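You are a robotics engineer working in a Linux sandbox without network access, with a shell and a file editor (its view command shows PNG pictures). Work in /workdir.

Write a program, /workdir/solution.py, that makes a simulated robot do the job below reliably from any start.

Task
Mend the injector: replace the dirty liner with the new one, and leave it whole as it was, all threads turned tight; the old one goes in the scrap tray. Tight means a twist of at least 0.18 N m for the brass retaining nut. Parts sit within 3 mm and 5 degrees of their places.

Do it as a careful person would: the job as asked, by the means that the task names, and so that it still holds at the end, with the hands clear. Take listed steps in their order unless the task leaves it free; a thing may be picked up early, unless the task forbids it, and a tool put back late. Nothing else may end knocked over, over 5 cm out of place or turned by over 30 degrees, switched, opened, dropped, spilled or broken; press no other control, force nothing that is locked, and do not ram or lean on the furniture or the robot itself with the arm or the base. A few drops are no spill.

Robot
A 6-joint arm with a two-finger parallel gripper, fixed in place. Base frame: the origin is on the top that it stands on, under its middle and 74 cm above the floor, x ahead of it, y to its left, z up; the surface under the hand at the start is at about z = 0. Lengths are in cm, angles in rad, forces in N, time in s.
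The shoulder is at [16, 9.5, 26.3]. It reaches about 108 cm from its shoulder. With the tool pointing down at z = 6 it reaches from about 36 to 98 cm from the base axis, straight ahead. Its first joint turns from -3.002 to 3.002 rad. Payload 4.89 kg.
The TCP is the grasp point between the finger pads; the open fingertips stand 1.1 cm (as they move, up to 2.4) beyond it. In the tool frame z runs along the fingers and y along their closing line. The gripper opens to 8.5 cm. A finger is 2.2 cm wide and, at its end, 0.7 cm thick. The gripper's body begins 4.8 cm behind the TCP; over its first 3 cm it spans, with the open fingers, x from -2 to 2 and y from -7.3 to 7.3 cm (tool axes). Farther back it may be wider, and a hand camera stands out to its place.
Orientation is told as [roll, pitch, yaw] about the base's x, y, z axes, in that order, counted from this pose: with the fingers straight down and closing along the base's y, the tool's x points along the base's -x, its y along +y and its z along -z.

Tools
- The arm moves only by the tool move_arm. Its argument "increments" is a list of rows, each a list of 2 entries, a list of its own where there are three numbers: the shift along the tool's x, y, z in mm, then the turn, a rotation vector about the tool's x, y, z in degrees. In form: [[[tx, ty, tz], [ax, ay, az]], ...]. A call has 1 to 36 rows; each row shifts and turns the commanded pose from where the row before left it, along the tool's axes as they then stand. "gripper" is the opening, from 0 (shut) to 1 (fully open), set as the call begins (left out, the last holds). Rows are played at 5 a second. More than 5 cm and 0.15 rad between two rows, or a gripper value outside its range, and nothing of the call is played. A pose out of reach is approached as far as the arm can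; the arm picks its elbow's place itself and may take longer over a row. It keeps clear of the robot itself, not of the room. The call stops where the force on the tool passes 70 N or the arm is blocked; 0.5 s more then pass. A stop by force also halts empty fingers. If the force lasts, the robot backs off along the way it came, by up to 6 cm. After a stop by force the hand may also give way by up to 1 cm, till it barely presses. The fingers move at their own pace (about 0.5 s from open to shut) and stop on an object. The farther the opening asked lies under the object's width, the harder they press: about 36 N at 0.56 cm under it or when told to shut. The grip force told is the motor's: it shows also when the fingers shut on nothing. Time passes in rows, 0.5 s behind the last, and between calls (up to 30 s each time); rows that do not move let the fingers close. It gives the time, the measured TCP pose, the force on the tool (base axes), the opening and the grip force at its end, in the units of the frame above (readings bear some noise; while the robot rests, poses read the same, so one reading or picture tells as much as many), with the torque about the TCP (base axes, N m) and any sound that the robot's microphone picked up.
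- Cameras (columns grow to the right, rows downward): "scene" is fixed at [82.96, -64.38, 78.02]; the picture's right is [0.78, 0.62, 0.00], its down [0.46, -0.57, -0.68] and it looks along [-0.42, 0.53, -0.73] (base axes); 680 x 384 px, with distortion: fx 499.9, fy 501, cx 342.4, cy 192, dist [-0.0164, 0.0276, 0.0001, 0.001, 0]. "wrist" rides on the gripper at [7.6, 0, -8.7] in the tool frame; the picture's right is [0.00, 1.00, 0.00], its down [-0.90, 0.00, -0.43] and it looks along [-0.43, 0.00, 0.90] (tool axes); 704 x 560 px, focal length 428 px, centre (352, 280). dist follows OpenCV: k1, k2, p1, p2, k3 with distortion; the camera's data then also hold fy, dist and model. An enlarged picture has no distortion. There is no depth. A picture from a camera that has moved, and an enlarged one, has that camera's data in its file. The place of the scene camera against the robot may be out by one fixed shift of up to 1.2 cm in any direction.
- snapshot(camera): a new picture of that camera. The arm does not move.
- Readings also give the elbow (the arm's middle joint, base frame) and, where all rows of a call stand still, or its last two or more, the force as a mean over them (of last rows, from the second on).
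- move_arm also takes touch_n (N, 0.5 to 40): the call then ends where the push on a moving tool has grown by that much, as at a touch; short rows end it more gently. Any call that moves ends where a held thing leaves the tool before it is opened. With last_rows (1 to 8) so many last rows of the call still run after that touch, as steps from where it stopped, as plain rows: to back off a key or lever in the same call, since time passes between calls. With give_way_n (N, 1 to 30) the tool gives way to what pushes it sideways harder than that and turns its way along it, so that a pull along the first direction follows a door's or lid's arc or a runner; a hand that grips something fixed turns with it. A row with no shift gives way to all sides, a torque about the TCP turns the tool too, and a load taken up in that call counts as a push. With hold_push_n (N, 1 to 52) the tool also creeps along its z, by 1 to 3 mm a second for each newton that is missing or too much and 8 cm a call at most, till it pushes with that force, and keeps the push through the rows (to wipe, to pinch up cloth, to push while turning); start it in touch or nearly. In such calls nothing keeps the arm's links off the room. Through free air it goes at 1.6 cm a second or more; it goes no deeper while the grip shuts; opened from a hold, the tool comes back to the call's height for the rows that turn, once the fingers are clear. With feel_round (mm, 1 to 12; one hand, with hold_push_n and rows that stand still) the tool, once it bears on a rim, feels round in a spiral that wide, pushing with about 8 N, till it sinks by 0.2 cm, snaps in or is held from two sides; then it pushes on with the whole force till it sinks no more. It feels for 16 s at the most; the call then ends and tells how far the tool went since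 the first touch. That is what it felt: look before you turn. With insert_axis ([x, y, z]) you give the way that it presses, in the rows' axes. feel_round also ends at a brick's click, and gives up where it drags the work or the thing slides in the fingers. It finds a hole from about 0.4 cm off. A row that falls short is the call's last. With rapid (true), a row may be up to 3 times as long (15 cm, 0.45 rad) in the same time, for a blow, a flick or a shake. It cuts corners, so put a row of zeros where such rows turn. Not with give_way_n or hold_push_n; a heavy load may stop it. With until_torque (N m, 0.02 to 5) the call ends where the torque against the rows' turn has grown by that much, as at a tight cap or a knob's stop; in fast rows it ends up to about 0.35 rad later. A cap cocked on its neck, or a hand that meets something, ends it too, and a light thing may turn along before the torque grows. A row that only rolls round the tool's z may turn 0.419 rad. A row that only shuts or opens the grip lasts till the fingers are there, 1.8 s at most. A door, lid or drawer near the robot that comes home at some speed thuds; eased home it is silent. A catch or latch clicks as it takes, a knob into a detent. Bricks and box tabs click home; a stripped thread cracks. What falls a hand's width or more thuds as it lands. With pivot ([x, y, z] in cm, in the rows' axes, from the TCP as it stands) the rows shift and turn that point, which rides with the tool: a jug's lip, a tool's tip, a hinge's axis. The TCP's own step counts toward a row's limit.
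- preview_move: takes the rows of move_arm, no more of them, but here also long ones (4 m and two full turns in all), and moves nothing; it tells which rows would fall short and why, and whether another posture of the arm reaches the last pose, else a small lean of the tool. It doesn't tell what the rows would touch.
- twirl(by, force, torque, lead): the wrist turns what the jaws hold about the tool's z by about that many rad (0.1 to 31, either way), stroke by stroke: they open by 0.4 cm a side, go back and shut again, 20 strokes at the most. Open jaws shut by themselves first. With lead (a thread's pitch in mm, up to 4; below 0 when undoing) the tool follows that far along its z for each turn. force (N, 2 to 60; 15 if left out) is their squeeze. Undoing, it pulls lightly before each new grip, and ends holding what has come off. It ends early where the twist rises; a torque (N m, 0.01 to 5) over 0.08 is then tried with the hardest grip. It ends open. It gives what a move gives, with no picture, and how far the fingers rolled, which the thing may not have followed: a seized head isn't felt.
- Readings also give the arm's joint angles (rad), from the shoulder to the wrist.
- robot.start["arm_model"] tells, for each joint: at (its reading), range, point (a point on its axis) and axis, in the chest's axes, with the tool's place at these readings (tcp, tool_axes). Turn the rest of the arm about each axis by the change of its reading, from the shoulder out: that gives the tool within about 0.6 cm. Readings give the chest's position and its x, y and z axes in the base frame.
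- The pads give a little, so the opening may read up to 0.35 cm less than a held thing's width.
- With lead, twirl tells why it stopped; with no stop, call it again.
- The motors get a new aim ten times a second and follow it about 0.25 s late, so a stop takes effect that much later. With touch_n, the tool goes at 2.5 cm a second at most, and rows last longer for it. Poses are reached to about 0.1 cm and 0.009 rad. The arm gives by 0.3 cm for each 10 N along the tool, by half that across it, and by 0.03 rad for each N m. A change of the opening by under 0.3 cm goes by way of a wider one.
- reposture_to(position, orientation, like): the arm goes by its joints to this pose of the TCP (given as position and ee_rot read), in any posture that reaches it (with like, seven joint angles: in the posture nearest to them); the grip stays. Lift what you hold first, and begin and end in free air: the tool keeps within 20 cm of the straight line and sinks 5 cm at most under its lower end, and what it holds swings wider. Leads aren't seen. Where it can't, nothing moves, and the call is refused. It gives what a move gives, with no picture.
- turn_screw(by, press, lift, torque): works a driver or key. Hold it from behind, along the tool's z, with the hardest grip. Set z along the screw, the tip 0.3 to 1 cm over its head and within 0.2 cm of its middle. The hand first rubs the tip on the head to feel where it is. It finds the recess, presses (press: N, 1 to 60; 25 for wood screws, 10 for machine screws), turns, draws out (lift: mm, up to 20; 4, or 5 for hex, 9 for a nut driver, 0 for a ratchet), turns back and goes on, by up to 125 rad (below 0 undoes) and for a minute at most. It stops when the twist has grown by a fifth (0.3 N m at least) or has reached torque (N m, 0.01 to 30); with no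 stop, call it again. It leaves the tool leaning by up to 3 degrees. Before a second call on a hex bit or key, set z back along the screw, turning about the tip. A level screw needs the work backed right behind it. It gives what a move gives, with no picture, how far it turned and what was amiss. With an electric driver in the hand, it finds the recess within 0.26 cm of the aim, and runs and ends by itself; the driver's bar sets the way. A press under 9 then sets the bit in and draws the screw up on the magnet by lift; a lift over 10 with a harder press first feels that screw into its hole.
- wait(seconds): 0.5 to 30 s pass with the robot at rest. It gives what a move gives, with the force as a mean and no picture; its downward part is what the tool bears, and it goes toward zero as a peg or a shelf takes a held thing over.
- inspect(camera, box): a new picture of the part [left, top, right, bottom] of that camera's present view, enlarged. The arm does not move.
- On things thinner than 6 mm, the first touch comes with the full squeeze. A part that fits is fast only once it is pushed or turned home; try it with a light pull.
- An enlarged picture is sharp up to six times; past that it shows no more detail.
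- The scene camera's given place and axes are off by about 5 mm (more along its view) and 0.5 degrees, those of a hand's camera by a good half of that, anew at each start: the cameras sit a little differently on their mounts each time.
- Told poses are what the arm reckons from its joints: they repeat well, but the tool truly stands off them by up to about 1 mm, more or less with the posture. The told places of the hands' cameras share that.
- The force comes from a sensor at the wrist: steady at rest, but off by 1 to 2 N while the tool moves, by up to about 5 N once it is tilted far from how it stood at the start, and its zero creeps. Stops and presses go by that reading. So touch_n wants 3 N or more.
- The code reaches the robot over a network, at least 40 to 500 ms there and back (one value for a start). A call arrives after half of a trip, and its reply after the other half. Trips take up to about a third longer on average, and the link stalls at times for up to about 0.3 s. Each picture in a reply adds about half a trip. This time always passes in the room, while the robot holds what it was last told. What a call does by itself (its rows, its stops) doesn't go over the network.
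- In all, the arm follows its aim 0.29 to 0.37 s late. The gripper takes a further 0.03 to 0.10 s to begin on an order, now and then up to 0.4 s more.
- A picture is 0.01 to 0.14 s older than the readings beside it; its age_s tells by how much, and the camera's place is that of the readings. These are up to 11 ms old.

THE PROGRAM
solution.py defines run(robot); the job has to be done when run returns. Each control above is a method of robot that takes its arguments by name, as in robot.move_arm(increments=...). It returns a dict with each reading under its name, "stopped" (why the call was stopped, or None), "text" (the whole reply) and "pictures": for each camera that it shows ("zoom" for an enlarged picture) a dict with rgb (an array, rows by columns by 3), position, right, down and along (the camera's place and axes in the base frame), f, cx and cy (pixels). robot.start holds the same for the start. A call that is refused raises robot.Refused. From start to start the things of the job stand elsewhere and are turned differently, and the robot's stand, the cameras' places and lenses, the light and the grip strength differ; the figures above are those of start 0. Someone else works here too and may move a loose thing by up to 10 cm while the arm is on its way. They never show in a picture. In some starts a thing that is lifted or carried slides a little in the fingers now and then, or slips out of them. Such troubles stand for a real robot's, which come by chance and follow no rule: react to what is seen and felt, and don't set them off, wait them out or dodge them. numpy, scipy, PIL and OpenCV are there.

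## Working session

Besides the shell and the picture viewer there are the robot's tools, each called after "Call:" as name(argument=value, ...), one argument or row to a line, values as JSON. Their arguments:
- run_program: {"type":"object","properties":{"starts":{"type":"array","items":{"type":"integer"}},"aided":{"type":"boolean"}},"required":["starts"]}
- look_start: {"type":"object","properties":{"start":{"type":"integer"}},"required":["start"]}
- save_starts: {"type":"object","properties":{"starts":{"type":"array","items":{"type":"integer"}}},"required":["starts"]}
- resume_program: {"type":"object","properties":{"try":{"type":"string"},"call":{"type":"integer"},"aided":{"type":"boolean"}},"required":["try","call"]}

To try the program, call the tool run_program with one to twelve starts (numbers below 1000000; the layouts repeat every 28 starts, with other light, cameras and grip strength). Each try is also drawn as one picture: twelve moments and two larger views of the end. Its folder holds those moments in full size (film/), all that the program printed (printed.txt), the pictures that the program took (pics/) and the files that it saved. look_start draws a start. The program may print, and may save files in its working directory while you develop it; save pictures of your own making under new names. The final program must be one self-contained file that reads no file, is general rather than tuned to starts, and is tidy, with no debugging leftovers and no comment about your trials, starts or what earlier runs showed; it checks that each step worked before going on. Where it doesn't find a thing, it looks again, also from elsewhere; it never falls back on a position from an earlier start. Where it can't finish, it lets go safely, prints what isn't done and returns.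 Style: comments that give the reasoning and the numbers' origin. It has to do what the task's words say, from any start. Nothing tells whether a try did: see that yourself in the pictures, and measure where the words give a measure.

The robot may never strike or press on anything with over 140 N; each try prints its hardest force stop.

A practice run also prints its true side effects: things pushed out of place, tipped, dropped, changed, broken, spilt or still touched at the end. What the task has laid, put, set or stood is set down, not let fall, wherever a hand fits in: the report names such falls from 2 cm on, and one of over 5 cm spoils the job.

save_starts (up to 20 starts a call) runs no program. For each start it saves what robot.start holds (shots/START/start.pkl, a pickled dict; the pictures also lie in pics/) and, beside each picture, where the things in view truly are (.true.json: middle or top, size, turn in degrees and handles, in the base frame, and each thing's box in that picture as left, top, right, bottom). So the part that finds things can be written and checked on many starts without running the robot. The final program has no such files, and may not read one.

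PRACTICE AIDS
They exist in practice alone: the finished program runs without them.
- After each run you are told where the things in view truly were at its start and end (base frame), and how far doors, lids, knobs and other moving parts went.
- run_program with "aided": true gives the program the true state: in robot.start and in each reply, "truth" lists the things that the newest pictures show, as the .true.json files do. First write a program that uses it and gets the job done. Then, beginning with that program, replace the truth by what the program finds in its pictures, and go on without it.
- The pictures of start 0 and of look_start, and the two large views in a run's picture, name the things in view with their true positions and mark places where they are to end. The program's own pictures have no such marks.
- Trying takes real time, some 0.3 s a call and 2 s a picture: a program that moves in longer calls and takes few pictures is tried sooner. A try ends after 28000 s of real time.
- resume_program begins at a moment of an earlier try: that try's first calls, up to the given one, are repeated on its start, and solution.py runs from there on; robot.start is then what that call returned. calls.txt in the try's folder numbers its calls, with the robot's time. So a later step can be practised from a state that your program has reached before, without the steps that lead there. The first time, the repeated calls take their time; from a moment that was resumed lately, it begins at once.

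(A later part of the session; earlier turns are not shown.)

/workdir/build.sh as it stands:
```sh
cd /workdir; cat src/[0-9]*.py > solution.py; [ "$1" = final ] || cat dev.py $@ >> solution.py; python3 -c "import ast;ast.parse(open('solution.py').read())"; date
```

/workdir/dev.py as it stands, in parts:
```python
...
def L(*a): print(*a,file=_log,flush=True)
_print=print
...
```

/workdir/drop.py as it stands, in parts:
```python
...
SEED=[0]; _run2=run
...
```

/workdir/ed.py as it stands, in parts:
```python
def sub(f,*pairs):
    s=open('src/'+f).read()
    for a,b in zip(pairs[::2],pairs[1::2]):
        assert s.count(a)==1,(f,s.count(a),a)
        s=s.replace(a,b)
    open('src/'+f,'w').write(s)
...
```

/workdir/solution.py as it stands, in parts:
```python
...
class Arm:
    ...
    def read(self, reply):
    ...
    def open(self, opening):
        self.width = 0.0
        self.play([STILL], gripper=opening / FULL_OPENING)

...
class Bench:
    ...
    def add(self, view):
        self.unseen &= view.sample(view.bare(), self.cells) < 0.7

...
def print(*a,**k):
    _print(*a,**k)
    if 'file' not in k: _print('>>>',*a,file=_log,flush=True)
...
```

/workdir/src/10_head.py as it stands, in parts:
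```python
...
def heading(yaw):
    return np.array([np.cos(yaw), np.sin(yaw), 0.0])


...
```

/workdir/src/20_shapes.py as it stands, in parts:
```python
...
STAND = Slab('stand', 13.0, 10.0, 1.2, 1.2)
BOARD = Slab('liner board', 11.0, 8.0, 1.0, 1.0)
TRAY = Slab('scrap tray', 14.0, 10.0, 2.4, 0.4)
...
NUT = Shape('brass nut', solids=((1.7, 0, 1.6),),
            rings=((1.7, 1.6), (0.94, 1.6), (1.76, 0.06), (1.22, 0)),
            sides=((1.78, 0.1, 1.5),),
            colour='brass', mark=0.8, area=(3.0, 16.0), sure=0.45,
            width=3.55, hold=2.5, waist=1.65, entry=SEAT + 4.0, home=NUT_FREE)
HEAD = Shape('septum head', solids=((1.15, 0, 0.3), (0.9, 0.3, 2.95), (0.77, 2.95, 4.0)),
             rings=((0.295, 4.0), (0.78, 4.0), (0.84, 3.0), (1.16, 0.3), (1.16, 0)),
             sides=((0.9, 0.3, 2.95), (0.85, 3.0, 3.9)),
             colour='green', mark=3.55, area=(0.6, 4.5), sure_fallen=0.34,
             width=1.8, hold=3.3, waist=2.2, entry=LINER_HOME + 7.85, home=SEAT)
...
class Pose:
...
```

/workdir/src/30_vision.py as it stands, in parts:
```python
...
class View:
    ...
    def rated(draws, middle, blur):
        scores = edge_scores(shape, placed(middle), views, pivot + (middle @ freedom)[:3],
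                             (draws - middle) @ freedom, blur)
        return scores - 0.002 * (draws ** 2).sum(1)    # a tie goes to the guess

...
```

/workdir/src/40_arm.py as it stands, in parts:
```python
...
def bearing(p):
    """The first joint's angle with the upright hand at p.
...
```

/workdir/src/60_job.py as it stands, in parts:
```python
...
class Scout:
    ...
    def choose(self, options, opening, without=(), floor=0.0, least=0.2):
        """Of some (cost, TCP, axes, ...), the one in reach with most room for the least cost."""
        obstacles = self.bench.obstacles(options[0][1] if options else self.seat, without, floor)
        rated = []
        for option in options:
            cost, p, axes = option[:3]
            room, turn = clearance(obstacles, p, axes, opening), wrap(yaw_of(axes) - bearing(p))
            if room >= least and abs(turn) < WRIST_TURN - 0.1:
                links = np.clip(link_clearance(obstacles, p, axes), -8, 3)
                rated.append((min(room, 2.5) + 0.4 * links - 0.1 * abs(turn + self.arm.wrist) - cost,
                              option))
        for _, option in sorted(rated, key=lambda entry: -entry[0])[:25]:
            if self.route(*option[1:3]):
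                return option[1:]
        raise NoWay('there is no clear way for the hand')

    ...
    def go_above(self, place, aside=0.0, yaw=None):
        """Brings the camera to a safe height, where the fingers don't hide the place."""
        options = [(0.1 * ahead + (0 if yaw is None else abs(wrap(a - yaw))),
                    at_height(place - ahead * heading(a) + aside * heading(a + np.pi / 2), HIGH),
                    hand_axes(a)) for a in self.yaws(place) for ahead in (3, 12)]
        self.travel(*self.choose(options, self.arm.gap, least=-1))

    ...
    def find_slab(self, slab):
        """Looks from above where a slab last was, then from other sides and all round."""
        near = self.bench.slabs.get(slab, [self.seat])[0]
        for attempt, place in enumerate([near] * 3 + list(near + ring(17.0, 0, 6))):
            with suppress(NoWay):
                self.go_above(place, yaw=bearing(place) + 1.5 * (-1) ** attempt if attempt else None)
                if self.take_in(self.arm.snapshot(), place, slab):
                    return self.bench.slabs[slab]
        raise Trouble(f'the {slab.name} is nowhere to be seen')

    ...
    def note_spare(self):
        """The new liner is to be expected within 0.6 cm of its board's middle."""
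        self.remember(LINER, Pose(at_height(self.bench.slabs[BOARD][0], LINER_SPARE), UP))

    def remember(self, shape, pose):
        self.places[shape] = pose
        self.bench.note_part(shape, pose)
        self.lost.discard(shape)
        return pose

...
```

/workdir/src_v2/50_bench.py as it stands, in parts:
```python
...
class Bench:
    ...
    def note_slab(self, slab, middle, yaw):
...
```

```bash
cd /workdir && cat dev.py drop.py plan.py && cat mock.py | head -150
```

```text
# ---------------- dev hooks
import functools, traceback, sys
np.set_printoptions(precision=2, suppress=True, linewidth=200)
_log=open('log.txt','w'); _truth={}; _n=[0]; _t=[0]
def L(*a): print(*a,file=_log,flush=True)
_print=print
def print(*a,**k):
    _print(*a,**k)
    if 'file' not in k: _print('>>>',*a,file=_log,flush=True)
class Spy:
    def __init__(s,r): s.r=r; s.start=r.start; s.Refused=r.Refused
    def __getattr__(s,name):
        def call(**k):
            r=getattr(s.r,name)(**k); _n[0]+=1; _t[0]=r.get('time_s',_t[0])
            for t in r.get('truth') or []: _truth[t['name']]=t
            if name=='move_arm':
                rows=np.array(k['increments']); o={a:(round(b,3)) for a,b in k.items() if a!='increments'}
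                ex=[l for l in r['text'].split('\n') if l.split(':')[0] not in ('time_s','position','ee_rot','contact_force','mean force','wrist_torque','finger_gap','grasp_force','joint angles','elbow','chest position','chest axes',"joints allow a turn about the tool's z of")]
                L(f"  #{_n[0]} t{r['time_s']} n{len(rows)} d{rows[:,0].sum(0).round(1)} r{rows[:,1].sum(0).round(0)} {o} p{r['position']} rot{r['ee_rot']} F{r.get('mean force',r['contact_force'])} Tz{r['wrist_torque'][2]} gap{r['finger_gap']} gf{r['grasp_force']} j6 {r['joint angles'][-1]}",[e[:110] for e in ex] or '')
            elif name=='preview_move':
                if 'would fall short' in r['text']: L(f'  #{_n[0]} preview',r['text'][:120])
            else: L(f'  #{_n[0]} {name}')
            return r
        return call
def _fmt(x):
    if isinstance(x,Pose): return f'Pose({x.foot},{x.axis},{x.score:.2f})'
    if isinstance(x,Shape): return x.name
    if isinstance(x,np.ndarray): return str(x) if x.size<7 else 'M'
    if isinstance(x,(tuple,list)): return '('+','.join(map(_fmt,x))+')' if len(x)<5 else f'[{len(x)}]'
    if isinstance(x,float): return f'{x:.2f}'
    return type(x).__name__ if isinstance(x,(View,Job)) else str(x)
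def _wrap(f,name,after=None):
    @functools.wraps(f)
    def g(*a,**k):
        r=f(*a,**k)
        L(f'{name} -> {_fmt(r)}',after(*a) if after else ''); return r
    return g
def _tr(*names): return ' '.join(f"TRUE {n} {_truth[n]['centre']} tilt {_truth[n].get('tilt')} yaw {_truth[n].get('yaw')}" for n in _truth if any(m in n for m in names) and 'centre' in _truth[n])
_key=lambda sh:{'brass nut':'nut','septum head':'septum head','injector':'stand'}.get(sh.name,sh.name)
_fit=fit
def fit(shape,views,guess,freedom,pivot=None,seeds=4):
    r=_fit(shape,views,guess,freedom,pivot,seeds)
    if seeds>1: L('    fit',shape.name,_fmt(r),'guess',guess.foot,_tr(_key(shape)))
    return r
Job.examine=_wrap(Job.examine,"examine",lambda j,sh,*a:_tr(_key(sh))); Job.sightings=_wrap(Job.sightings,"sightings"); Job.sits=_wrap(Job.sits,"sits"); Job.nudge=_wrap(Job.nudge,"nudge"); Job.park=_wrap(Job.park,"park",lambda j:_tr("nut","head","liner"))
spot_slab=_wrap(spot_slab,'spot_slab',lambda v,sl,*a:sl.name+' '+_tr(sl.name)); spot_injector=_wrap(spot_injector,'spot_injector')
Job.calibrate=_wrap(Job.calibrate,'calibrate',lambda j:f'mount {np.array2string(j.arm.mount,precision=4)} seat {j.seat}')
_g=lambda j,*a:f'{j.held.name} grasp {np.array2string(j.grasp.foot,precision=3)} {np.array2string(j.grasp.axis,precision=3)}'
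Job.check_grasp=_wrap(Job.check_grasp,'check_grasp',_g); Job.grip=_wrap(Job.grip,'grip',_g)
_sg=Job.see_grasp
def _see(j,*a):
    r=_sg(j,*a); L('see_grasp',j.held.name,np.array2string(r.foot,precision=3),np.array2string(r.axis,precision=3),round(r.score,2)); return r
Job.see_grasp=_see
mounting=_wrap(mounting,'mounting'); Job.see_nut=_wrap(Job.see_nut,'see_nut')
for _m in ('survey','remove_nut','remove_head','scrap_liner','insert_liner','refit_head','refit_nut','tighten'):
    if hasattr(Job,_m): setattr(Job,_m,_wrap(getattr(Job,_m),'=== '+_m))
_run=run
def run(robot):
    try: _run(Spy(robot))
    except Exception: L(traceback.format_exc()); _print('CRASH',traceback.format_exc()[-200:])

# ---------------- deliberate drops (practice only)
def _install(plan):
    _mv=Arm.move; st={'step':None,'job':None,'done':set()}
    _rng=np.random.default_rng(SEED[0])
    for m in ('remove_nut','remove_head','scrap_liner','insert_liner','refit_head','refit_nut','tighten'):
        def mk(f,m):
            def g(j): st['step'],st['job']=m,j; return f(j)
            return g
        setattr(Job,m,mk(getattr(Job,m),m))
    def move(arm,p,axes=None,step=4.0,touch=None,opening=None):
        j=st['job']; mode=plan.get(st['step'])
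        if j and j.held and mode and st['step'] not in st['done'] and (touch==7 if mode=='lift' else apart(arm.aim,p)>6 and not touch):
            st['done'].add(st['step']); ax=arm.aim_axes if axes is None else axes
            if mode=='slide':
                d=_rng.uniform(.3,2.6 if j.held is HEAD else 1.0); L('SLIDE',j.held.name,d)
                for g in (j.grasp,j.looked): g.foot=g.foot+d*arm.axes.T@UP
                return _mv(arm,p,axes,step,touch,opening)
            way=path(arm.aim,arm.aim_axes,p,ax,0.1); q,a=way[int(_rng.uniform(.1,.9)*len(way))]
            if mode=='tilt':
                a=a@turned(_rng.uniform(.5,.9)*Y); q=q+UP
            try: _mv(arm,q,a)
            except Trouble as e: L('no way to drop',e); return _mv(arm,p,axes,step,touch,opening)
            L('DROP',mode,j.held.name,q)
            d=(arm.aim_axes.T@(unit(p-q)*(0 if mode=='lift' else _rng.uniform(5,25)))).tolist()
            arm.play([[d,[0,0,0]]]*2,gripper=(arm.width+0.4)/8.5); arm.play([STILL]*2,gripper=0.0); arm.aim,arm.aim_axes=arm.p,arm.axes; arm.check_hold()
        return _mv(arm,p,axes,step,touch,opening)
    Arm.move=move
SEED=[0]; _run2=run
def run(robot):
    SEED[0]=int(robot.start['pictures']['wrist']['rgb'].sum())+SALT
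    r=np.random.default_rng(SEED[0]); plan=PLAN(r); L('PLAN',plan); _print(plan); _install(plan); _run2(robot)
SALT=0
PLAN=lambda r:{str(s):str(r.choice(['carry','tilt','lift','slide'],p=[.3,.3,.25,.15])) for s in r.choice(['remove_nut','remove_head','scrap_liner','insert_liner','refit_head','refit_nut'],3,replace=False)}
# offline logic test: kinematic mock, vision replaced by truth
import sys,glob
exec(''.join(open(f).read() for f in sorted(glob.glob('src/[0-9]*.py'))))
np.set_printoptions(precision=2,suppress=True)
class Ref(Exception): pass
class W:
    Refused=Ref
    def __init__(s,seed,slip):
        s.rng=np.random.default_rng(seed); s.slip=slip
        s.p=np.array([43.,-20,29]); s.R=DOWN.copy(); s.gap=8.5; s.j6=bearing(s.p); s.seat=np.array([49.,-25,SEAT]); s.t=0
        s.slabs={STAND:(at_height(s.seat,0),0.),BOARD:(np.array([67.,-26,0]),.1),TRAY:(np.array([30.,-25,0]),.2)}
        s.parts={NUT:Pose(at_height(s.seat,NUT_TIGHT),UP),HEAD:Pose(s.seat,UP),OLD_LINER:Pose(at_height(s.seat,LINER_HOME),UP),LINER:Pose(np.array([67,-25.4,1.]),UP)}
        s.held=None; s.turn=0; s.tz=0; s.start=s.reply(); s.start['pictures']={'wrist':s.pic()}; s.calls=0; s.slips=0
    def pic(s):
        A=s.R@CAMERA_AXES
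        return dict(rgb=np.full((56,70,3),(90,120,160),np.uint8),f=10,cx=35,cy=28,position=s.p+s.R@CAMERA,right=A[:,0],down=A[:,1],along=A[:,2])
    def reply(s,stopped=None):
        return {'position':s.p.copy(),'ee_rot':Rotation.from_matrix(s.R@DOWN).as_euler('xyz'),'contact_force':[0,0,0],'wrist_torque':[0,0,s.tz],'finger_gap':s.gap,'joint angles':[s.j6],'stopped':stopped,'text':''}
    def snapshot(s,camera): return {'pictures':{camera:s.pic()}}
    def inspect(s,camera,box): return {'pictures':{'zoom':s.pic()}}
    def preview_move(s,increments):
        assert len(increments)<=36; return {'text':''}
    def floor(s,p): return max([k.floor for k,(m,y) in s.slabs.items() if k.outside(p-m,y)<0],default=0)
    def low(s,sh,po):
        r=(sh.width/2)*norm(po.axis[:2]); return min(po.foot[2],po.at(sh.length)[2])-r
    def drop(s,rand):
        sh=s.held; po=s.parts[sh]; s.held=None; s.tz=0
        if apart(po.foot,s.seat)<.5 and po.axis[2]>.95 and po.foot[2]<sh.entry+.2:
            s.parts[sh]=Pose(at_height(s.seat,sh.home if sh is not NUT else NUT_TIGHT+min(max(s.turn,0),19.5)/32.5),UP); return
        c=po.at(sh.length/2); ax=po.axis
        if rand:
            while True:
                c=po.at(sh.length/2)+s.rng.normal(size=3)*4
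                if apart(c,s.seat)>(6 if sh.width<1 else 4.5): break
            ax=heading(s.rng.uniform(0,7))
            if sh is NUT: ax=[UP,-UP,ax][s.rng.integers(3)]
            if sh is HEAD: ax=[UP,ax,ax][s.rng.integers(3)]
        else:
            fall=s.low(sh,po)-s.floor(c)
            if fall>.3: print('   FALL',sh.name,fall)
        if abs(ax[2])>.95: ax=np.sign(ax[2])*UP; z=sh.length/2
        else: ax=unit(at_height(ax,0)); z=sh.width/2+.1*(sh is not NUT)
        s.parts[sh]=Pose(at_height(c,s.floor(c)+z)-ax*sh.length/2,ax)
        if rand: print('   slip',sh.name,s.parts[sh].foot,ax)
    def move_arm(s,increments,gripper=None,touch_n=None,until_torque=None):
        s.calls+=1; assert 1<=len(increments)<=36
        if gripper is not None:
            assert 0<=gripper<=1; g=gripper*8.5
            if s.held and g>s.held.width: s.drop(False)
            if not s.held:
                before,s.gap=s.gap,g
                for sh,po in sorted(s.parts.items(),key=lambda kv:-kv[0].width):
                    q=po.seen_from(s.p,s.R); tip=fingertips(sh.width)
                    cov=[z for z in np.arange(0,sh.length,.05) if abs(q.at(z)[0])<1.1 and tip-3.8<q.at(z)[2]<tip and abs(q.at(z)[1])<.8]
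                    if cov and g<sh.width<before:
                        s.held=sh; s.gap=sh.width; s.q=q
                        if sh.width<1 and min(cov)<6.55 and max(cov)>6.1: print('   ORING',min(cov),max(cov))
                        if len(cov)<12 or (sh is HEAD and min(cov)<.4): print('   POOR GRIP',sh.name,min(cov),max(cov))
                        break
        for d,r in increments:
            d=np.array(d)/10; r=np.radians(r)
            assert norm(d)<=5 and norm(r)<=(.419 if norm(r[:2])<1e-6 else .15),(d,r)
            n=int(norm(d)/.05)+1 if touch_n else 1; dw=s.R@d/n; s.t+=max(.2,norm(d)/2.5 if touch_n else 0)
            for _ in range(n):
                p0,R0=s.p,s.R; s.p=s.p+dw; s.R=s.R@turned(r/n)
                dj=wrap(bearing(s.p)-yaw_of(s.R)-s.j6); s.j6+=dj; assert abs(s.j6)<3.05,s.j6
                tip=s.p[2]+lowest(s.R,s.gap).min()
                hit=tip<s.floor(s.p+s.R[:,2]*2)-.02
                if hit and not touch_n: print('   HAND HITS',tip)
                if not s.held and s.gap<.1 and abs(dw[2])<1e-6 and touch_n:
                    for sh,po in s.parts.items():
                        t=s.p+s.R[:,2]*2.3
                        if po.foot[2]<3.5 and tip<1.6 and min(apart(t,po.at(z)) for z in np.linspace(0,sh.length,12))<1.1+sh.width/2:
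                            c=po.at(sh.length/2); s.parts[sh]=Pose(po.foot+dw+(s.floor(c+dw)-s.floor(c))*UP,po.axis)
                if s.held:
                    sh=s.held; po=s.q.carried_by(s.p,s.R); on=apart(po.foot,s.seat)<.3 and po.axis[2]>.95 and po.foot[2]<sh.entry
                    if on and sh is NUT and po.foot[2]<NUT_FREE+.15:
                        if norm(r)>.01:
                            s.turn=min(s.turn-dj,19.5); s.tz=max(-s.turn*1.7,0) if dj>0 else 0
                            if until_torque and s.tz>until_torque: return s.reply('torque')
                        if s.turn<19.4 and dw[2]>0 and touch_n: hit=True
                        if dw[2]<0 and touch_n and po.foot[2]<NUT_FREE: hit=True
                    elif on: hit|=po.foot[2]<sh.home and dw[2]<0
                    elif s.low(sh,po)<s.floor(po.foot)-.02 and dw[2]<0: hit=True
                    if not(hit and touch_n): s.parts[sh]=po
                    if not on and s.low(sh,po)>3 and s.rng.random()<s.slip/n and s.slips<3:
                        s.slips+=1; s.drop(True); s.gap=0; return s.reply('left')
                if hit and touch_n: s.p,s.R=p0,R0; return s.reply('touch')
        s.t+=.7; return s.reply()
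base={'brass nut':NUT,'septum head':HEAD,'new liner':LINER,'dirty liner':OLD_LINER}
def standing(shape,view,foot):
    po=w.parts[base[shape.name]] if shape.name in base else Pose(w.seat,UP)
    if shape is NEWLY_LINED and apart(w.parts[LINER].foot,w.seat)>.3: return None
    if shape is STILL_LINED and apart(w.parts[OLD_LINER].foot,w.seat)>.3: return None
    return Pose(po.foot.copy(),UP,.6) if po.axis[2]>.99 and norm(po.foot-foot)<2.5 else None
def fit(shape,views,guess,freedom,pivot=None,seeds=4): 
    po=w.parts[base[shape.name]] if shape.name in base else guess; return Pose(po.foot.copy(),po.axis.copy(),.6)
def patch(shape,view,mark): return w.parts[base[shape.name]].at(shape.mark)
def all_poses(shape,views,*a): return [fit(shape,views,None,None)]
def candidates(shape,a,b): return [w.parts[shape].at(shape.mark)]
def spot_injector(view): return w.seat.copy()
def spot_slab(view,slab,near,least): return w.slabs[slab]
View.bare=lambda s:np.ones(s.rgb.shape[:2],np.float32)
if __name__=='__main__':
  for seed in range(int(sys.argv[1]),int(sys.argv[2])):
    w=W(seed,float(sys.argv[3])); print('--',seed); run(w)
    ok=[apart(w.parts[k].foot,w.seat)<.3 for k in (LINER,HEAD,NUT)]+[TRAY.outside(w.parts[OLD_LINER].at(3.9)-w.slabs[TRAY][0],w.slabs[TRAY][1])<0]
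    print('  ',all(ok),w.calls,round(w.t))
```

```bash
cd /workdir && time timeout 560 python3 mock.py 0 14 0.004 2>&1 | tail -40
```

```text
The injector is mended.
   True 154 299
-- 8
While scrapping the dirty liner: the dirty liner does not show in the tray.
The nut is tight at 0.39 N m.
The injector is mended.
   True 154 299
-- 9
While scrapping the dirty liner: the dirty liner does not show in the tray.
   slip new liner [ 56.3  -25.31   0.42] [-0.16 -0.99  0.  ]
While putting the new liner in: the part slipped from the fingers.
The nut is tight at 0.40 N m.
The injector is mended.
   True 172 331
-- 10
While scrapping the dirty liner: the dirty liner does not show in the tray.
The nut is tight at 0.39 N m.
The injector is mended.
   True 154 299
-- 11
While scrapping the dirty liner: the dirty liner does not show in the tray.
The nut is tight at 0.39 N m.
The injector is mended.
   True 154 299
-- 12
   slip brass nut [ 50.98 -32.64   0.  ] [0. 0. 1.]
While taking the nut off: the part slipped from the fingers.
While scrapping the dirty liner: the dirty liner does not show in the tray.
The nut is tight at 0.36 N m.
The injector is mended.
   True 147 281
-- 13
While scrapping the dirty liner: the dirty liner does not show in the tray.
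   slip septum head [ 42.59 -24.93   2.2 ] [ 0.16 -0.99  0.  ]
While putting the head back: the part slipped from the fingers.
   slip septum head [ 35.45 -21.38   1.4 ] [ 0.57 -0.82  0.  ]
While putting the head back: the part slipped from the fingers.
The nut is tight at 0.36 N m.
The injector is mended.
   True 202 381
real	0m14.641s
user	0m13.827s
sys	0m0.677s
```

```bash
cd /workdir && cp -r src src_v3 && awk 'length>100{print FILENAME": "FNR": "length}' src/*.py && sh build.sh final && python3 - <<'E'
import ast,re,collections
src=open('solution.py').read()
t=ast.parse(src)
names=set()
for n in ast.walk(t):
    if isinstance(n,(ast.FunctionDef,ast.ClassDef)): names.add(n.name)
    if isinstance(n,ast.Name) and isinstance(n.ctx,ast.Store): names.add(n.id)
    if isinstance(n,ast.Attribute) and isinstance(n.ctx,ast.Store): names.add(n.attr)
    if isinstance(n,ast.alias): names.add(n.asname or n.name)
    if isinstance(n,ast.arg): names.add(n.arg)
for n in sorted(names):
    c=len(re.findall(r'\b'+n+r'\b',src))
    if c<2: print(n,c)
E
```

```text
src/60_job.py: 87: 101
src/60_job.py: 123: 101
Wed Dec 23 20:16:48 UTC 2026
run 1
```

```bash
cd /workdir && cat ed.py && python3 - <<'E'
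from ed import *
sub('src/60_job.py','''                rated.append((min(room, 2.5) + 0.4 * links - 0.1 * abs(turn + self.arm.wrist) - cost,
                              option))
''','''                cost += 0.1 * abs(turn + self.arm.wrist)
                rated.append((min(room, 2.5) + 0.4 * links - cost, option))
''')
sub('src/60_job.py','''                self.go_above(place, yaw=bearing(place) + 1.5 * (-1) ** attempt if attempt else None)
''','''                yaw = bearing(place) + 1.5 * (-1) ** attempt if attempt else None
                self.go_above(place, yaw=yaw)
''')
E
cat > move.py <<'E'

# ---------------- emulated moved things (practice only): the belief is shifted
def _install_moves(plan):
    rng=np.random.default_rng(SEED[0]+1); done=set()
    def mk(f,m):
        def g(j):
            if m in plan and m not in done:
                done.add(m); what=plan[m]; d=rng.uniform(4,10)*heading(rng.uniform(0,7)); L('MOVE',what,d)
                if what in ('stand','board','tray'):
                    sl={'stand':STAND,'board':BOARD,'tray':TRAY}[what]; mid,yaw=j.bench.slabs[sl]
                    j.bench.note_slab(sl,mid+d,yaw)
                    if sl is STAND: j.seat=j.seat+d
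                    if sl is BOARD: j.note_spare()
                else:
                    sh={'nut':NUT,'head':HEAD}[what]
                    if sh in j.places and sh not in j.lost: po=j.places[sh]; j.remember(sh,Pose(po.foot+d,po.axis))
            return f(j)
        return g
    for m in plan: setattr(Job,m,mk(getattr(Job,m),m))
_run3=run
def run(robot):
    SEED[0]=int(robot.start['pictures']['wrist']['rgb'].sum())+SALT
    plan=MOVES(np.random.default_rng(SEED[0]+5)); L('MOVES',plan); _print(plan); _install_moves(plan); _run3(robot)
E
cat > plan.py <<'E'
SALT=0
PLAN=lambda r:{'insert_liner':str(r.choice(['carry','tilt']))}
def MOVES(r):
    opts=[('remove_nut','stand'),('remove_head','stand'),('scrap_liner','tray'),('insert_liner','board'),('refit_head','head'),('refit_nut','nut'),('refit_nut','stand')]
    return dict(opts[i] for i in r.choice(len(opts),3,replace=False))
E
sh build.sh drop.py move.py plan.py
```

```text
def sub(f,*pairs):
    s=open('src/'+f).read()
    for a,b in zip(pairs[::2],pairs[1::2]):
        assert s.count(a)==1,(f,s.count(a),a)
        s=s.replace(a,b)
    open('src/'+f,'w').write(s)
def between(f,a,b,new):
    s=open('src/'+f).read(); assert s.count(a)==1,(a,s.count(a)); i=s.index(a); j=s.index(b,i+1) if b else len(s)
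    open('src/'+f,'w').write(s[:i]+new+s[j:])
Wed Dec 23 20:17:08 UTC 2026Traceback (most recent call last):
  File "<stdin>", line 2, in <module>
  File "/workdir/ed.py", line 2, in sub
    s=open('src/'+f).read()
      ~~~~^^^^^^^^^^
FileNotFoundError: [Errno 2] No such file or directory: 'src/src/60_job.py'
```

```bash
cd /workdir && python3 - <<'E'
from ed import *
sub('60_job.py','''                rated.append((min(room, 2.5) + 0.4 * links - 0.1 * abs(turn + self.arm.wrist) - cost,
                              option))
''','''                cost += 0.1 * abs(turn + self.arm.wrist)
                rated.append((min(room, 2.5) + 0.4 * links - cost, option))
''')
sub('60_job.py','''                self.go_above(place, yaw=bearing(place) + 1.5 * (-1) ** attempt if attempt else None)
''','''                yaw = bearing(place) + 1.5 * (-1) ** attempt if attempt else None
                self.go_above(place, yaw=yaw)
''')
E
sh build.sh drop.py move.py plan.py; python3 mock.py 0 3 0.004 | tail -3
```

```text
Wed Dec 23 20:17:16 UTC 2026
While putting the nut back: there is no clear way for the hand.
Not done: putting the nut back, tightening the nut
   False 139 247
```

```bash
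cd /workdir && python3 mock.py 2 3 0.004; python3 mock.py 0 60 0.004 2>&1 | grep -v "does not show" | grep -B8 False | head -120
```

```text
-- 2
While scrapping the dirty liner: the dirty liner does not show in the tray.
   slip brass nut [ 46.11 -21.68   2.97] [0.6 0.8 0. ]
While putting the nut back: the part slipped from the fingers.
While putting the nut back: there is no clear way for the hand.
While putting the nut back: there is no clear way for the hand.
While putting the nut back: there is no clear way for the hand.
Not done: putting the nut back, tightening the nut
   False 139 247
   True 167 307
-- 2
   slip brass nut [ 46.11 -21.68   2.97] [0.6 0.8 0. ]
While putting the nut back: the part slipped from the fingers.
While putting the nut back: there is no clear way for the hand.
While putting the nut back: there is no clear way for the hand.
While putting the nut back: there is no clear way for the hand.
Not done: putting the nut back, tightening the nut
   False 139 247
--
-- 35
   slip brass nut [ 51.66 -19.28   1.6 ] [-0. -0. -1.]
While taking the nut off: the part slipped from the fingers.
While putting the nut back: there is no clear way for the hand.
While putting the nut back: there is no clear way for the hand.
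While putting the nut back: there is no clear way for the hand.
While putting the nut back: there is no clear way for the hand.
Not done: putting the nut back, tightening the nut
   False 128 227
```

Call:
run_program(
  starts=[1,2,5,7,9,10,14,16],
  aided=true,
)

```text
start 1: the program ran to its end; ended at 441 s after 345 calls; force stops 0; side effects: none; picture: runs/019_start1/film.png
truly, at the start (base frame, cm): new liner middle [68.6, -30.2, 4.9], turned -26.0 degrees; septum head middle [49.0, -29.0, 10.6], turned 0.0 degrees; green septum cap middle [49.0, -29.0, 12.3], turned 0.0 degrees; brass retaining nut middle [49.0, -29.0, 9.1], turned 0.0 degrees; inj scrap top [25.7, -25.7, 0.4], turned 21.0 degrees; scrap tray middle [25.7, -25.7, 1.2], turned 21.0 degrees; injector stand middle [49.0, -29.0, 4.4], turned 0.0 degrees
truly, at the end (base frame, cm): septum head middle [48.8, -28.9, 10.6], turned 2.0 degrees; green septum cap middle [48.8, -28.9, 12.3], turned 2.0 degrees; brass retaining nut middle [48.9, -28.9, 9.1], turned 167.0 degrees; dirty liner middle [25.4, -25.8, 0.8], turned -95.0 degrees; inj scrap top [25.5, -25.7, 0.4], turned 21.0 degrees; injector stand middle [48.9, -28.9, 4.4], turned 0.0 degrees; liner board middle [68.4, -30.8, 2.2], turned -26.0 degrees; scrap tray middle [25.5, -25.7, 1.2], turned 21.0 degrees; injector leaflet middle [72.5, -7.8, 13.3], turned -13.0 degrees; teal t-shirt middle [30.9, 0.8, 5.4], its own corners (two of the hem, then the upper outer ends) [[22.7, 3.8, 0.6], [26.1, 2.0, 0.5], [23.2, -3.9, 3.0], [23.5, -3.9, 0.5]], the middle of its top edge [33.4, 1.2, 9.6], 11% lying open; white laundry tub middle [32.0, 1.0, 3.8], turned 0.0 degrees
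{'scrap_liner': 'tray', 'refit_head': 'head', 'remove_nut': 'stand'}
{'insert_liner': 'carry'}
While putting the new liner in: the part slipped from the fingers.
The nut is tight at 0.38 N m.
The injector is mended.

start 2: the program ran to its end; ended at 202 s after 148 calls; force stops 0; side effects: inj liner old is still touched; picture: runs/019_start2/film.png
truly, at the start (base frame, cm): new liner middle [66.3, -29.1, 4.9], turned -2.0 degrees; septum head middle [49.0, -29.0, 10.6], turned 0.0 degrees; green septum cap middle [49.0, -29.0, 12.3], turned 0.0 degrees; brass retaining nut middle [49.0, -29.0, 9.1], turned 0.0 degrees; inj scrap top [29.3, -30.2, 0.4], turned 24.0 degrees; scrap tray middle [29.3, -30.2, 1.2], turned 24.0 degrees
truly, at the end (base frame, cm): new liner middle [66.3, -29.1, 4.9], turned -2.0 degrees; septum head middle [40.5, -39.0, 1.8], turned -15.0 degrees; green septum cap middle [40.5, -39.0, 3.5], turned -15.0 degrees; brass retaining nut middle [49.4, -40.6, 0.8], turned 141.0 degrees; dirty liner middle [49.0, -29.0, 13.9], turned -1.0 degrees; inj scrap top [29.3, -30.2, 0.4], turned 24.0 degrees; injector stand middle [49.0, -29.0, 4.4], turned 0.0 degrees; liner board middle [66.3, -29.7, 2.2], turned -2.0 degrees; scrap tray middle [29.3, -30.2, 1.2], turned 24.0 degrees; injector leaflet middle [69.8, 0.4, 13.3], turned -4.0 degrees; teal t-shirt middle [30.9, 0.8, 5.4], its own corners (two of the hem, then the upper outer ends) [[22.7, 3.8, 0.6], [26.1, 2.0, 0.5], [23.2, -3.9, 3.0], [23.5, -3.9, 0.5]], the middle of its top edge [33.4, 1.2, 9.6], 11% lying open; white laundry tub middle [32.0, 1.0, 3.8], turned 0.0 degrees
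{'remove_nut': 'stand', 'refit_nut': 'stand', 'insert_liner': 'board'}
{'insert_liner': 'tilt'}
While scrapping the dirty liner: [ 24.9 -32.1  14. ] is out of reach.
While scrapping the dirty liner: [ 24.9 -32.1  14. ] is out of reach.
While scrapping the dirty liner: [ 24.9 -32.1  14. ] is out of reach.
While scrapping the dirty liner: [ 24.9 -32.1  14. ] is out of reach.
Not done: scrapping the dirty liner, putting the new liner in, putting the head back, putting the nut back, tightening the nut

start 5: the program ran to its end; ended at 630 s after 377 calls; force stops 0; side effects: none; picture: runs/019_start5/film.png
truly, at the start (base frame, cm): new liner middle [65.8, -29.1, 4.9], turned 5.0 degrees; septum head middle [49.0, -29.0, 10.6], turned 0.0 degrees; green septum cap middle [49.0, -29.0, 12.3], turned 0.0 degrees; brass retaining nut middle [49.0, -29.0, 9.1], turned 0.0 degrees; inj scrap top [30.5, -28.3, 0.4], turned 16.0 degrees; injector stand middle [49.0, -29.0, 4.4], turned 0.0 degrees; liner board middle [65.8, -29.7, 2.2], turned 5.0 degrees; injector leaflet middle [71.7, -7.1, 13.3], turned -16.0 degrees; scrap tray middle [30.5, -28.3, 1.2], turned 16.0 degrees
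truly, at the end (base frame, cm): septum head middle [48.8, -28.9, 10.6], turned 2.0 degrees; green septum cap middle [48.8, -28.9, 12.3], turned 2.0 degrees; brass retaining nut middle [48.9, -28.9, 9.1], turned -161.0 degrees; dirty liner middle [30.6, -28.3, 0.8], turned -164.0 degrees; inj scrap top [30.5, -28.3, 0.4], turned 16.0 degrees; injector stand middle [48.9, -28.9, 4.4], turned 0.0 degrees; liner board middle [65.8, -29.7, 2.2], turned 5.0 degrees; scrap tray middle [30.5, -28.3, 1.2], turned 16.0 degrees; injector leaflet middle [71.7, -7.1, 13.3], turned -16.0 degrees; teal t-shirt middle [30.9, 0.8, 5.4], its own corners (two of the hem, then the upper outer ends) [[22.7, 3.8, 0.6], [26.1, 2.0, 0.5], [23.2, -4.0, 3.0], [23.5, -3.9, 0.5]], the middle of its top edge [33.4, 1.2, 9.6], 11% lying open; white laundry tub middle [32.0, 1.0, 3.8], turned 0.0 degrees
{'refit_nut': 'stand', 'refit_head': 'head'}
{'insert_liner': 'carry'}
While putting the new liner in: the part slipped from the fingers.
While putting the nut back: the part slipped from the fingers.
The nut is tight at 0.39 N m.
The injector is mended.

start 7: the program ran to its end; ended at 619 s after 349 calls; force stops 0; side effects: none; picture: runs/019_start7/film.png
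truly, at the start (base frame, cm): new liner middle [68.4, -29.3, 4.9], turned -6.0 degrees; septum head middle [49.0, -29.0, 10.6], turned 0.0 degrees; green septum cap middle [49.0, -29.0, 12.3], turned 0.0 degrees; brass retaining nut middle [49.0, -29.0, 9.1], turned 0.0 degrees; inj scrap top [30.1, -24.1, 0.4], turned -19.0 degrees; scrap tray middle [30.1, -24.1, 1.2], turned -19.0 degrees; injector stand middle [49.0, -29.0, 4.4], turned 0.0 degrees
truly, at the end (base frame, cm): septum head middle [49.0, -29.0, 10.6], turned 0.0 degrees; green septum cap middle [49.0, -29.0, 12.3], turned 0.0 degrees; brass retaining nut middle [49.0, -29.0, 9.1], turned 50.0 degrees; dirty liner middle [29.8, -24.6, 0.8], turned -104.0 degrees; inj scrap top [29.7, -23.9, 0.4], turned -19.0 degrees; injector stand middle [49.0, -29.0, 4.4], turned 0.0 degrees; liner board middle [68.4, -29.9, 2.2], turned -6.0 degrees; scrap tray middle [29.7, -23.9, 1.2], turned -19.0 degrees; injector leaflet middle [70.9, -1.4, 13.3], turned -11.0 degrees; teal t-shirt middle [30.9, 0.8, 5.4], its own corners (two of the hem, then the upper outer ends) [[22.7, 3.8, 0.6], [26.1, 2.0, 0.5], [23.2, -3.9, 3.0], [23.5, -3.9, 0.5]], the middle of its top edge [33.4, 1.2, 9.6], 11% lying open; white laundry tub middle [32.0, 1.0, 3.8], turned 0.0 degrees
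{'insert_liner': 'board', 'remove_head': 'stand', 'refit_nut': 'stand'}
{'insert_liner': 'carry'}
While putting the new liner in: the part slipped from the fingers.
The nut is tight at 0.36 N m.
The injector is mended.

start 9: the program ran to its end; ended at 547 s after 363 calls; force stops 0; side effects: none; picture: runs/019_start9/film.png
truly, at the start (base frame, cm): new liner middle [68.2, -34.3, 4.9], turned 3.0 degrees; septum head middle [49.0, -34.0, 10.6], turned 0.0 degrees; green septum cap middle [49.0, -34.0, 12.3], turned 0.0 degrees; brass retaining nut middle [49.0, -34.0, 9.1], turned 0.0 degrees; inj scrap top [31.5, -30.4, 0.4], turned -21.0 degrees; teal t-shirt middle [30.9, -4.2, 5.4], its own corners (two of the hem, then the upper outer ends) [[22.7, -1.2, 0.6], [26.1, -3.0, 0.5], [23.2, -8.9, 3.0], [23.5, -8.9, 0.5]], the middle of its top edge [33.4, -3.8, 9.6], 11% lying open; scrap tray middle [31.5, -30.4, 1.2], turned -21.0 degrees; injector stand middle [49.0, -34.0, 4.4], turned 0.0 degrees; white laundry tub middle [32.0, -4.0, 3.8], turned 0.0 degrees
truly, at the end (base frame, cm): septum head middle [49.0, -34.1, 10.6], turned -1.0 degrees; green septum cap middle [49.0, -34.1, 12.3], turned -1.0 degrees; brass retaining nut middle [49.0, -34.0, 9.1], turned 57.0 degrees; dirty liner middle [31.6, -30.4, 0.8], turned -139.0 degrees; inj scrap top [31.3, -30.2, 0.4], turned -21.0 degrees; injector stand middle [49.0, -34.0, 4.4], turned 0.0 degrees; scrap tray middle [31.3, -30.2, 1.2], turned -21.0 degrees; liner board middle [68.2, -34.9, 2.2], turned 3.0 degrees; injector leaflet middle [69.1, -6.3, 13.3], turned 20.0 degrees; teal t-shirt middle [30.9, -4.2, 5.4], its own corners (two of the hem, then the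 upper outer ends) [[22.7, -1.2, 0.6], [26.1, -3.0, 0.5], [23.2, -8.9, 3.0], [23.5, -8.9, 0.5]], the middle of its top edge [33.4, -3.8, 9.6], 11% lying open; white laundry tub middle [32.0, -4.0, 3.8], turned 0.0 degrees
{'refit_nut': 'stand', 'scrap_liner': 'tray', 'insert_liner': 'board'}
{'insert_liner': 'tilt'}
While putting the new liner in: the part slipped from the fingers.
While putting the new liner in: the new liner does not sit in its place.
The nut is tight at 0.41 N m.
The injector is mended.

start 10: the program ran to its end; ended at 575 s after 410 calls; force stops 0; side effects: none; picture: runs/019_start10/film.png
truly, at the start (base frame, cm): new liner middle [63.0, -24.2, 4.9], turned -6.0 degrees; septum head middle [49.0, -24.0, 10.6], turned 0.0 degrees; green septum cap middle [49.0, -24.0, 12.3], turned 0.0 degrees; brass retaining nut middle [49.0, -24.0, 9.1], turned 0.0 degrees; inj scrap top [30.4, -22.2, 0.4], turned -40.0 degrees; scrap tray middle [30.4, -22.2, 1.2], turned -40.0 degrees; injector stand middle [49.0, -24.0, 4.4], turned 0.0 degrees
truly, at the end (base frame, cm): septum head middle [48.9, -24.0, 10.6], turned -42.0 degrees; green septum cap middle [48.9, -24.0, 12.3], turned -42.0 degrees; brass retaining nut middle [48.9, -24.0, 9.1], turned 77.0 degrees; dirty liner middle [30.5, -22.6, 0.8], turned -130.0 degrees; inj scrap top [30.3, -22.2, 0.4], turned -40.0 degrees; injector stand middle [48.9, -24.0, 4.4], turned 0.0 degrees; liner board middle [62.9, -24.8, 2.2], turned -6.0 degrees; scrap tray middle [30.3, -22.2, 1.2], turned -40.0 degrees; teal t-shirt middle [30.9, 5.8, 5.4], its own corners (two of the hem, then the upper outer ends) [[22.7, 8.8, 0.6], [26.1, 7.0, 0.5], [23.2, 1.1, 3.0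], [23.5, 1.1, 0.5]], the middle of its top edge [33.4, 6.2, 9.6], 11% lying open; injector leaflet middle [69.6, 7.7, 13.3], turned -3.0 degrees; white laundry tub middle [32.0, 6.0, 3.8], turned 0.0 degrees
{'refit_head': 'head', 'remove_head': 'stand', 'refit_nut': 'nut'}
{'insert_liner': 'carry'}
While putting the new liner in: the part slipped from the fingers.
While putting the head back: the part slipped from the fingers.
The nut is tight at 0.40 N m.
The injector is mended.

start 14: the program ran to its end; ended at 563 s after 465 calls; force stops 0; side effects: none; picture: runs/019_start14/film.png
truly, at the start (base frame, cm): new liner middle [68.0, -29.3, 4.9], turned 8.0 degrees; septum head middle [49.0, -29.0, 10.6], turned 0.0 degrees; green septum cap middle [49.0, -29.0, 12.3], turned 0.0 degrees; brass retaining nut middle [49.0, -29.0, 9.1], turned 0.0 degrees; inj scrap top [26.4, -23.8, 0.4], turned -17.0 degrees; injector leaflet middle [70.9, -3.0, 13.3], turned -18.0 degrees; teal t-shirt middle [30.9, 0.8, 5.4], its own corners (two of the hem, then the upper outer ends) [[22.7, 3.8, 0.6], [26.1, 2.0, 0.5], [23.2, -4.0, 3.0], [23.5, -3.9, 0.5]], the middle of its top edge [33.4, 1.2, 9.6], 11% lying open; white laundry tub middle [32.0, 1.0, 3.8], turned 0.0 degrees
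truly, at the end (base frame, cm): septum head middle [48.9, -29.1, 10.6], turned 0.0 degrees; green septum cap middle [48.9, -29.1, 12.3], turned 0.0 degrees; brass retaining nut middle [48.9, -29.0, 9.1], turned 140.0 degrees; dirty liner middle [26.5, -23.9, 0.8], turned -109.0 degrees; inj scrap top [26.2, -23.8, 0.4], turned -17.0 degrees; injector stand middle [48.9, -29.0, 4.4], turned 0.0 degrees; liner board middle [68.1, -29.9, 2.2], turned 8.0 degrees; scrap tray middle [26.2, -23.8, 1.2], turned -17.0 degrees; injector leaflet middle [70.9, -3.0, 13.3], turned -18.0 degrees; teal t-shirt middle [30.9, 0.8, 5.4], its own corners (two of the hem, then the upper outer ends) [[22.7, 3.8, 0.6], [26.1, 2.0, 0.5], [23.2, -4.0, 3.0], [23.5, -3.9, 0.5]], the middle of its top edge [33.4, 1.2, 9.6], 11% lying open; white laundry tub middle [32.0, 1.0, 3.8], turned 0.0 degrees
{'refit_head': 'head', 'refit_nut': 'nut', 'remove_head': 'stand'}
{'insert_liner': 'tilt'}
While putting the new liner in: the part slipped from the fingers.
The nut is tight at 0.34 N m.
The injector is mended.

start 16: the program ran to its end; ended at 871 s after 659 calls; force stops 0; side effects: none; picture: runs/019_start16/film.png
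truly, at the start (base frame, cm): new liner middle [35.3, -20.6, 4.9], turned 158.0 degrees; septum head middle [51.0, -21.0, 10.6], turned -180.0 degrees; green septum cap middle [51.0, -21.0, 12.3], turned -180.0 degrees; brass retaining nut middle [51.0, -21.0, 9.1], turned -180.0 degrees; inj scrap top [70.8, -22.8, 0.4], turned -154.0 degrees; injector leaflet middle [32.5, -50.9, 13.3], turned -173.0 degrees; liner board middle [35.5, -20.0, 2.2], turned 158.0 degrees; injector stand middle [51.0, -21.0, 4.4], turned 180.0 degrees
truly, at the end (base frame, cm): new liner middle [42.4, -9.8, 0.4], turned -159.0 degrees; septum head middle [60.5, -11.4, 1.8], turned -165.0 degrees; green septum cap middle [60.5, -11.4, 3.5], turned -165.0 degrees; brass retaining nut middle [51.6, -9.9, 0.8], turned -79.0 degrees; dirty liner middle [70.5, -22.8, 0.8], turned 149.0 degrees; inj scrap top [70.6, -22.8, 0.4], turned -153.0 degrees; injector stand middle [51.0, -20.9, 4.4], turned -180.0 degrees; liner board middle [35.2, -20.6, 2.2], turned 150.0 degrees; scrap tray middle [70.6, -22.8, 1.2], turned -153.0 degrees
{'insert_liner': 'board', 'refit_nut': 'nut', 'remove_nut': 'stand'}
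{'insert_liner': 'tilt'}
While putting the new liner in: the part slipped from the fingers.
While putting the new liner in: the fingers shut to 0.0 cm, not on the new liner.
While putting the new liner in: the hand did not get to [ 43.1 -10.6   1.8].
While putting the new liner in: the new liner can not be stood up.
Not done: putting the new liner in, putting the head back, putting the nut back, tightening the nut
```

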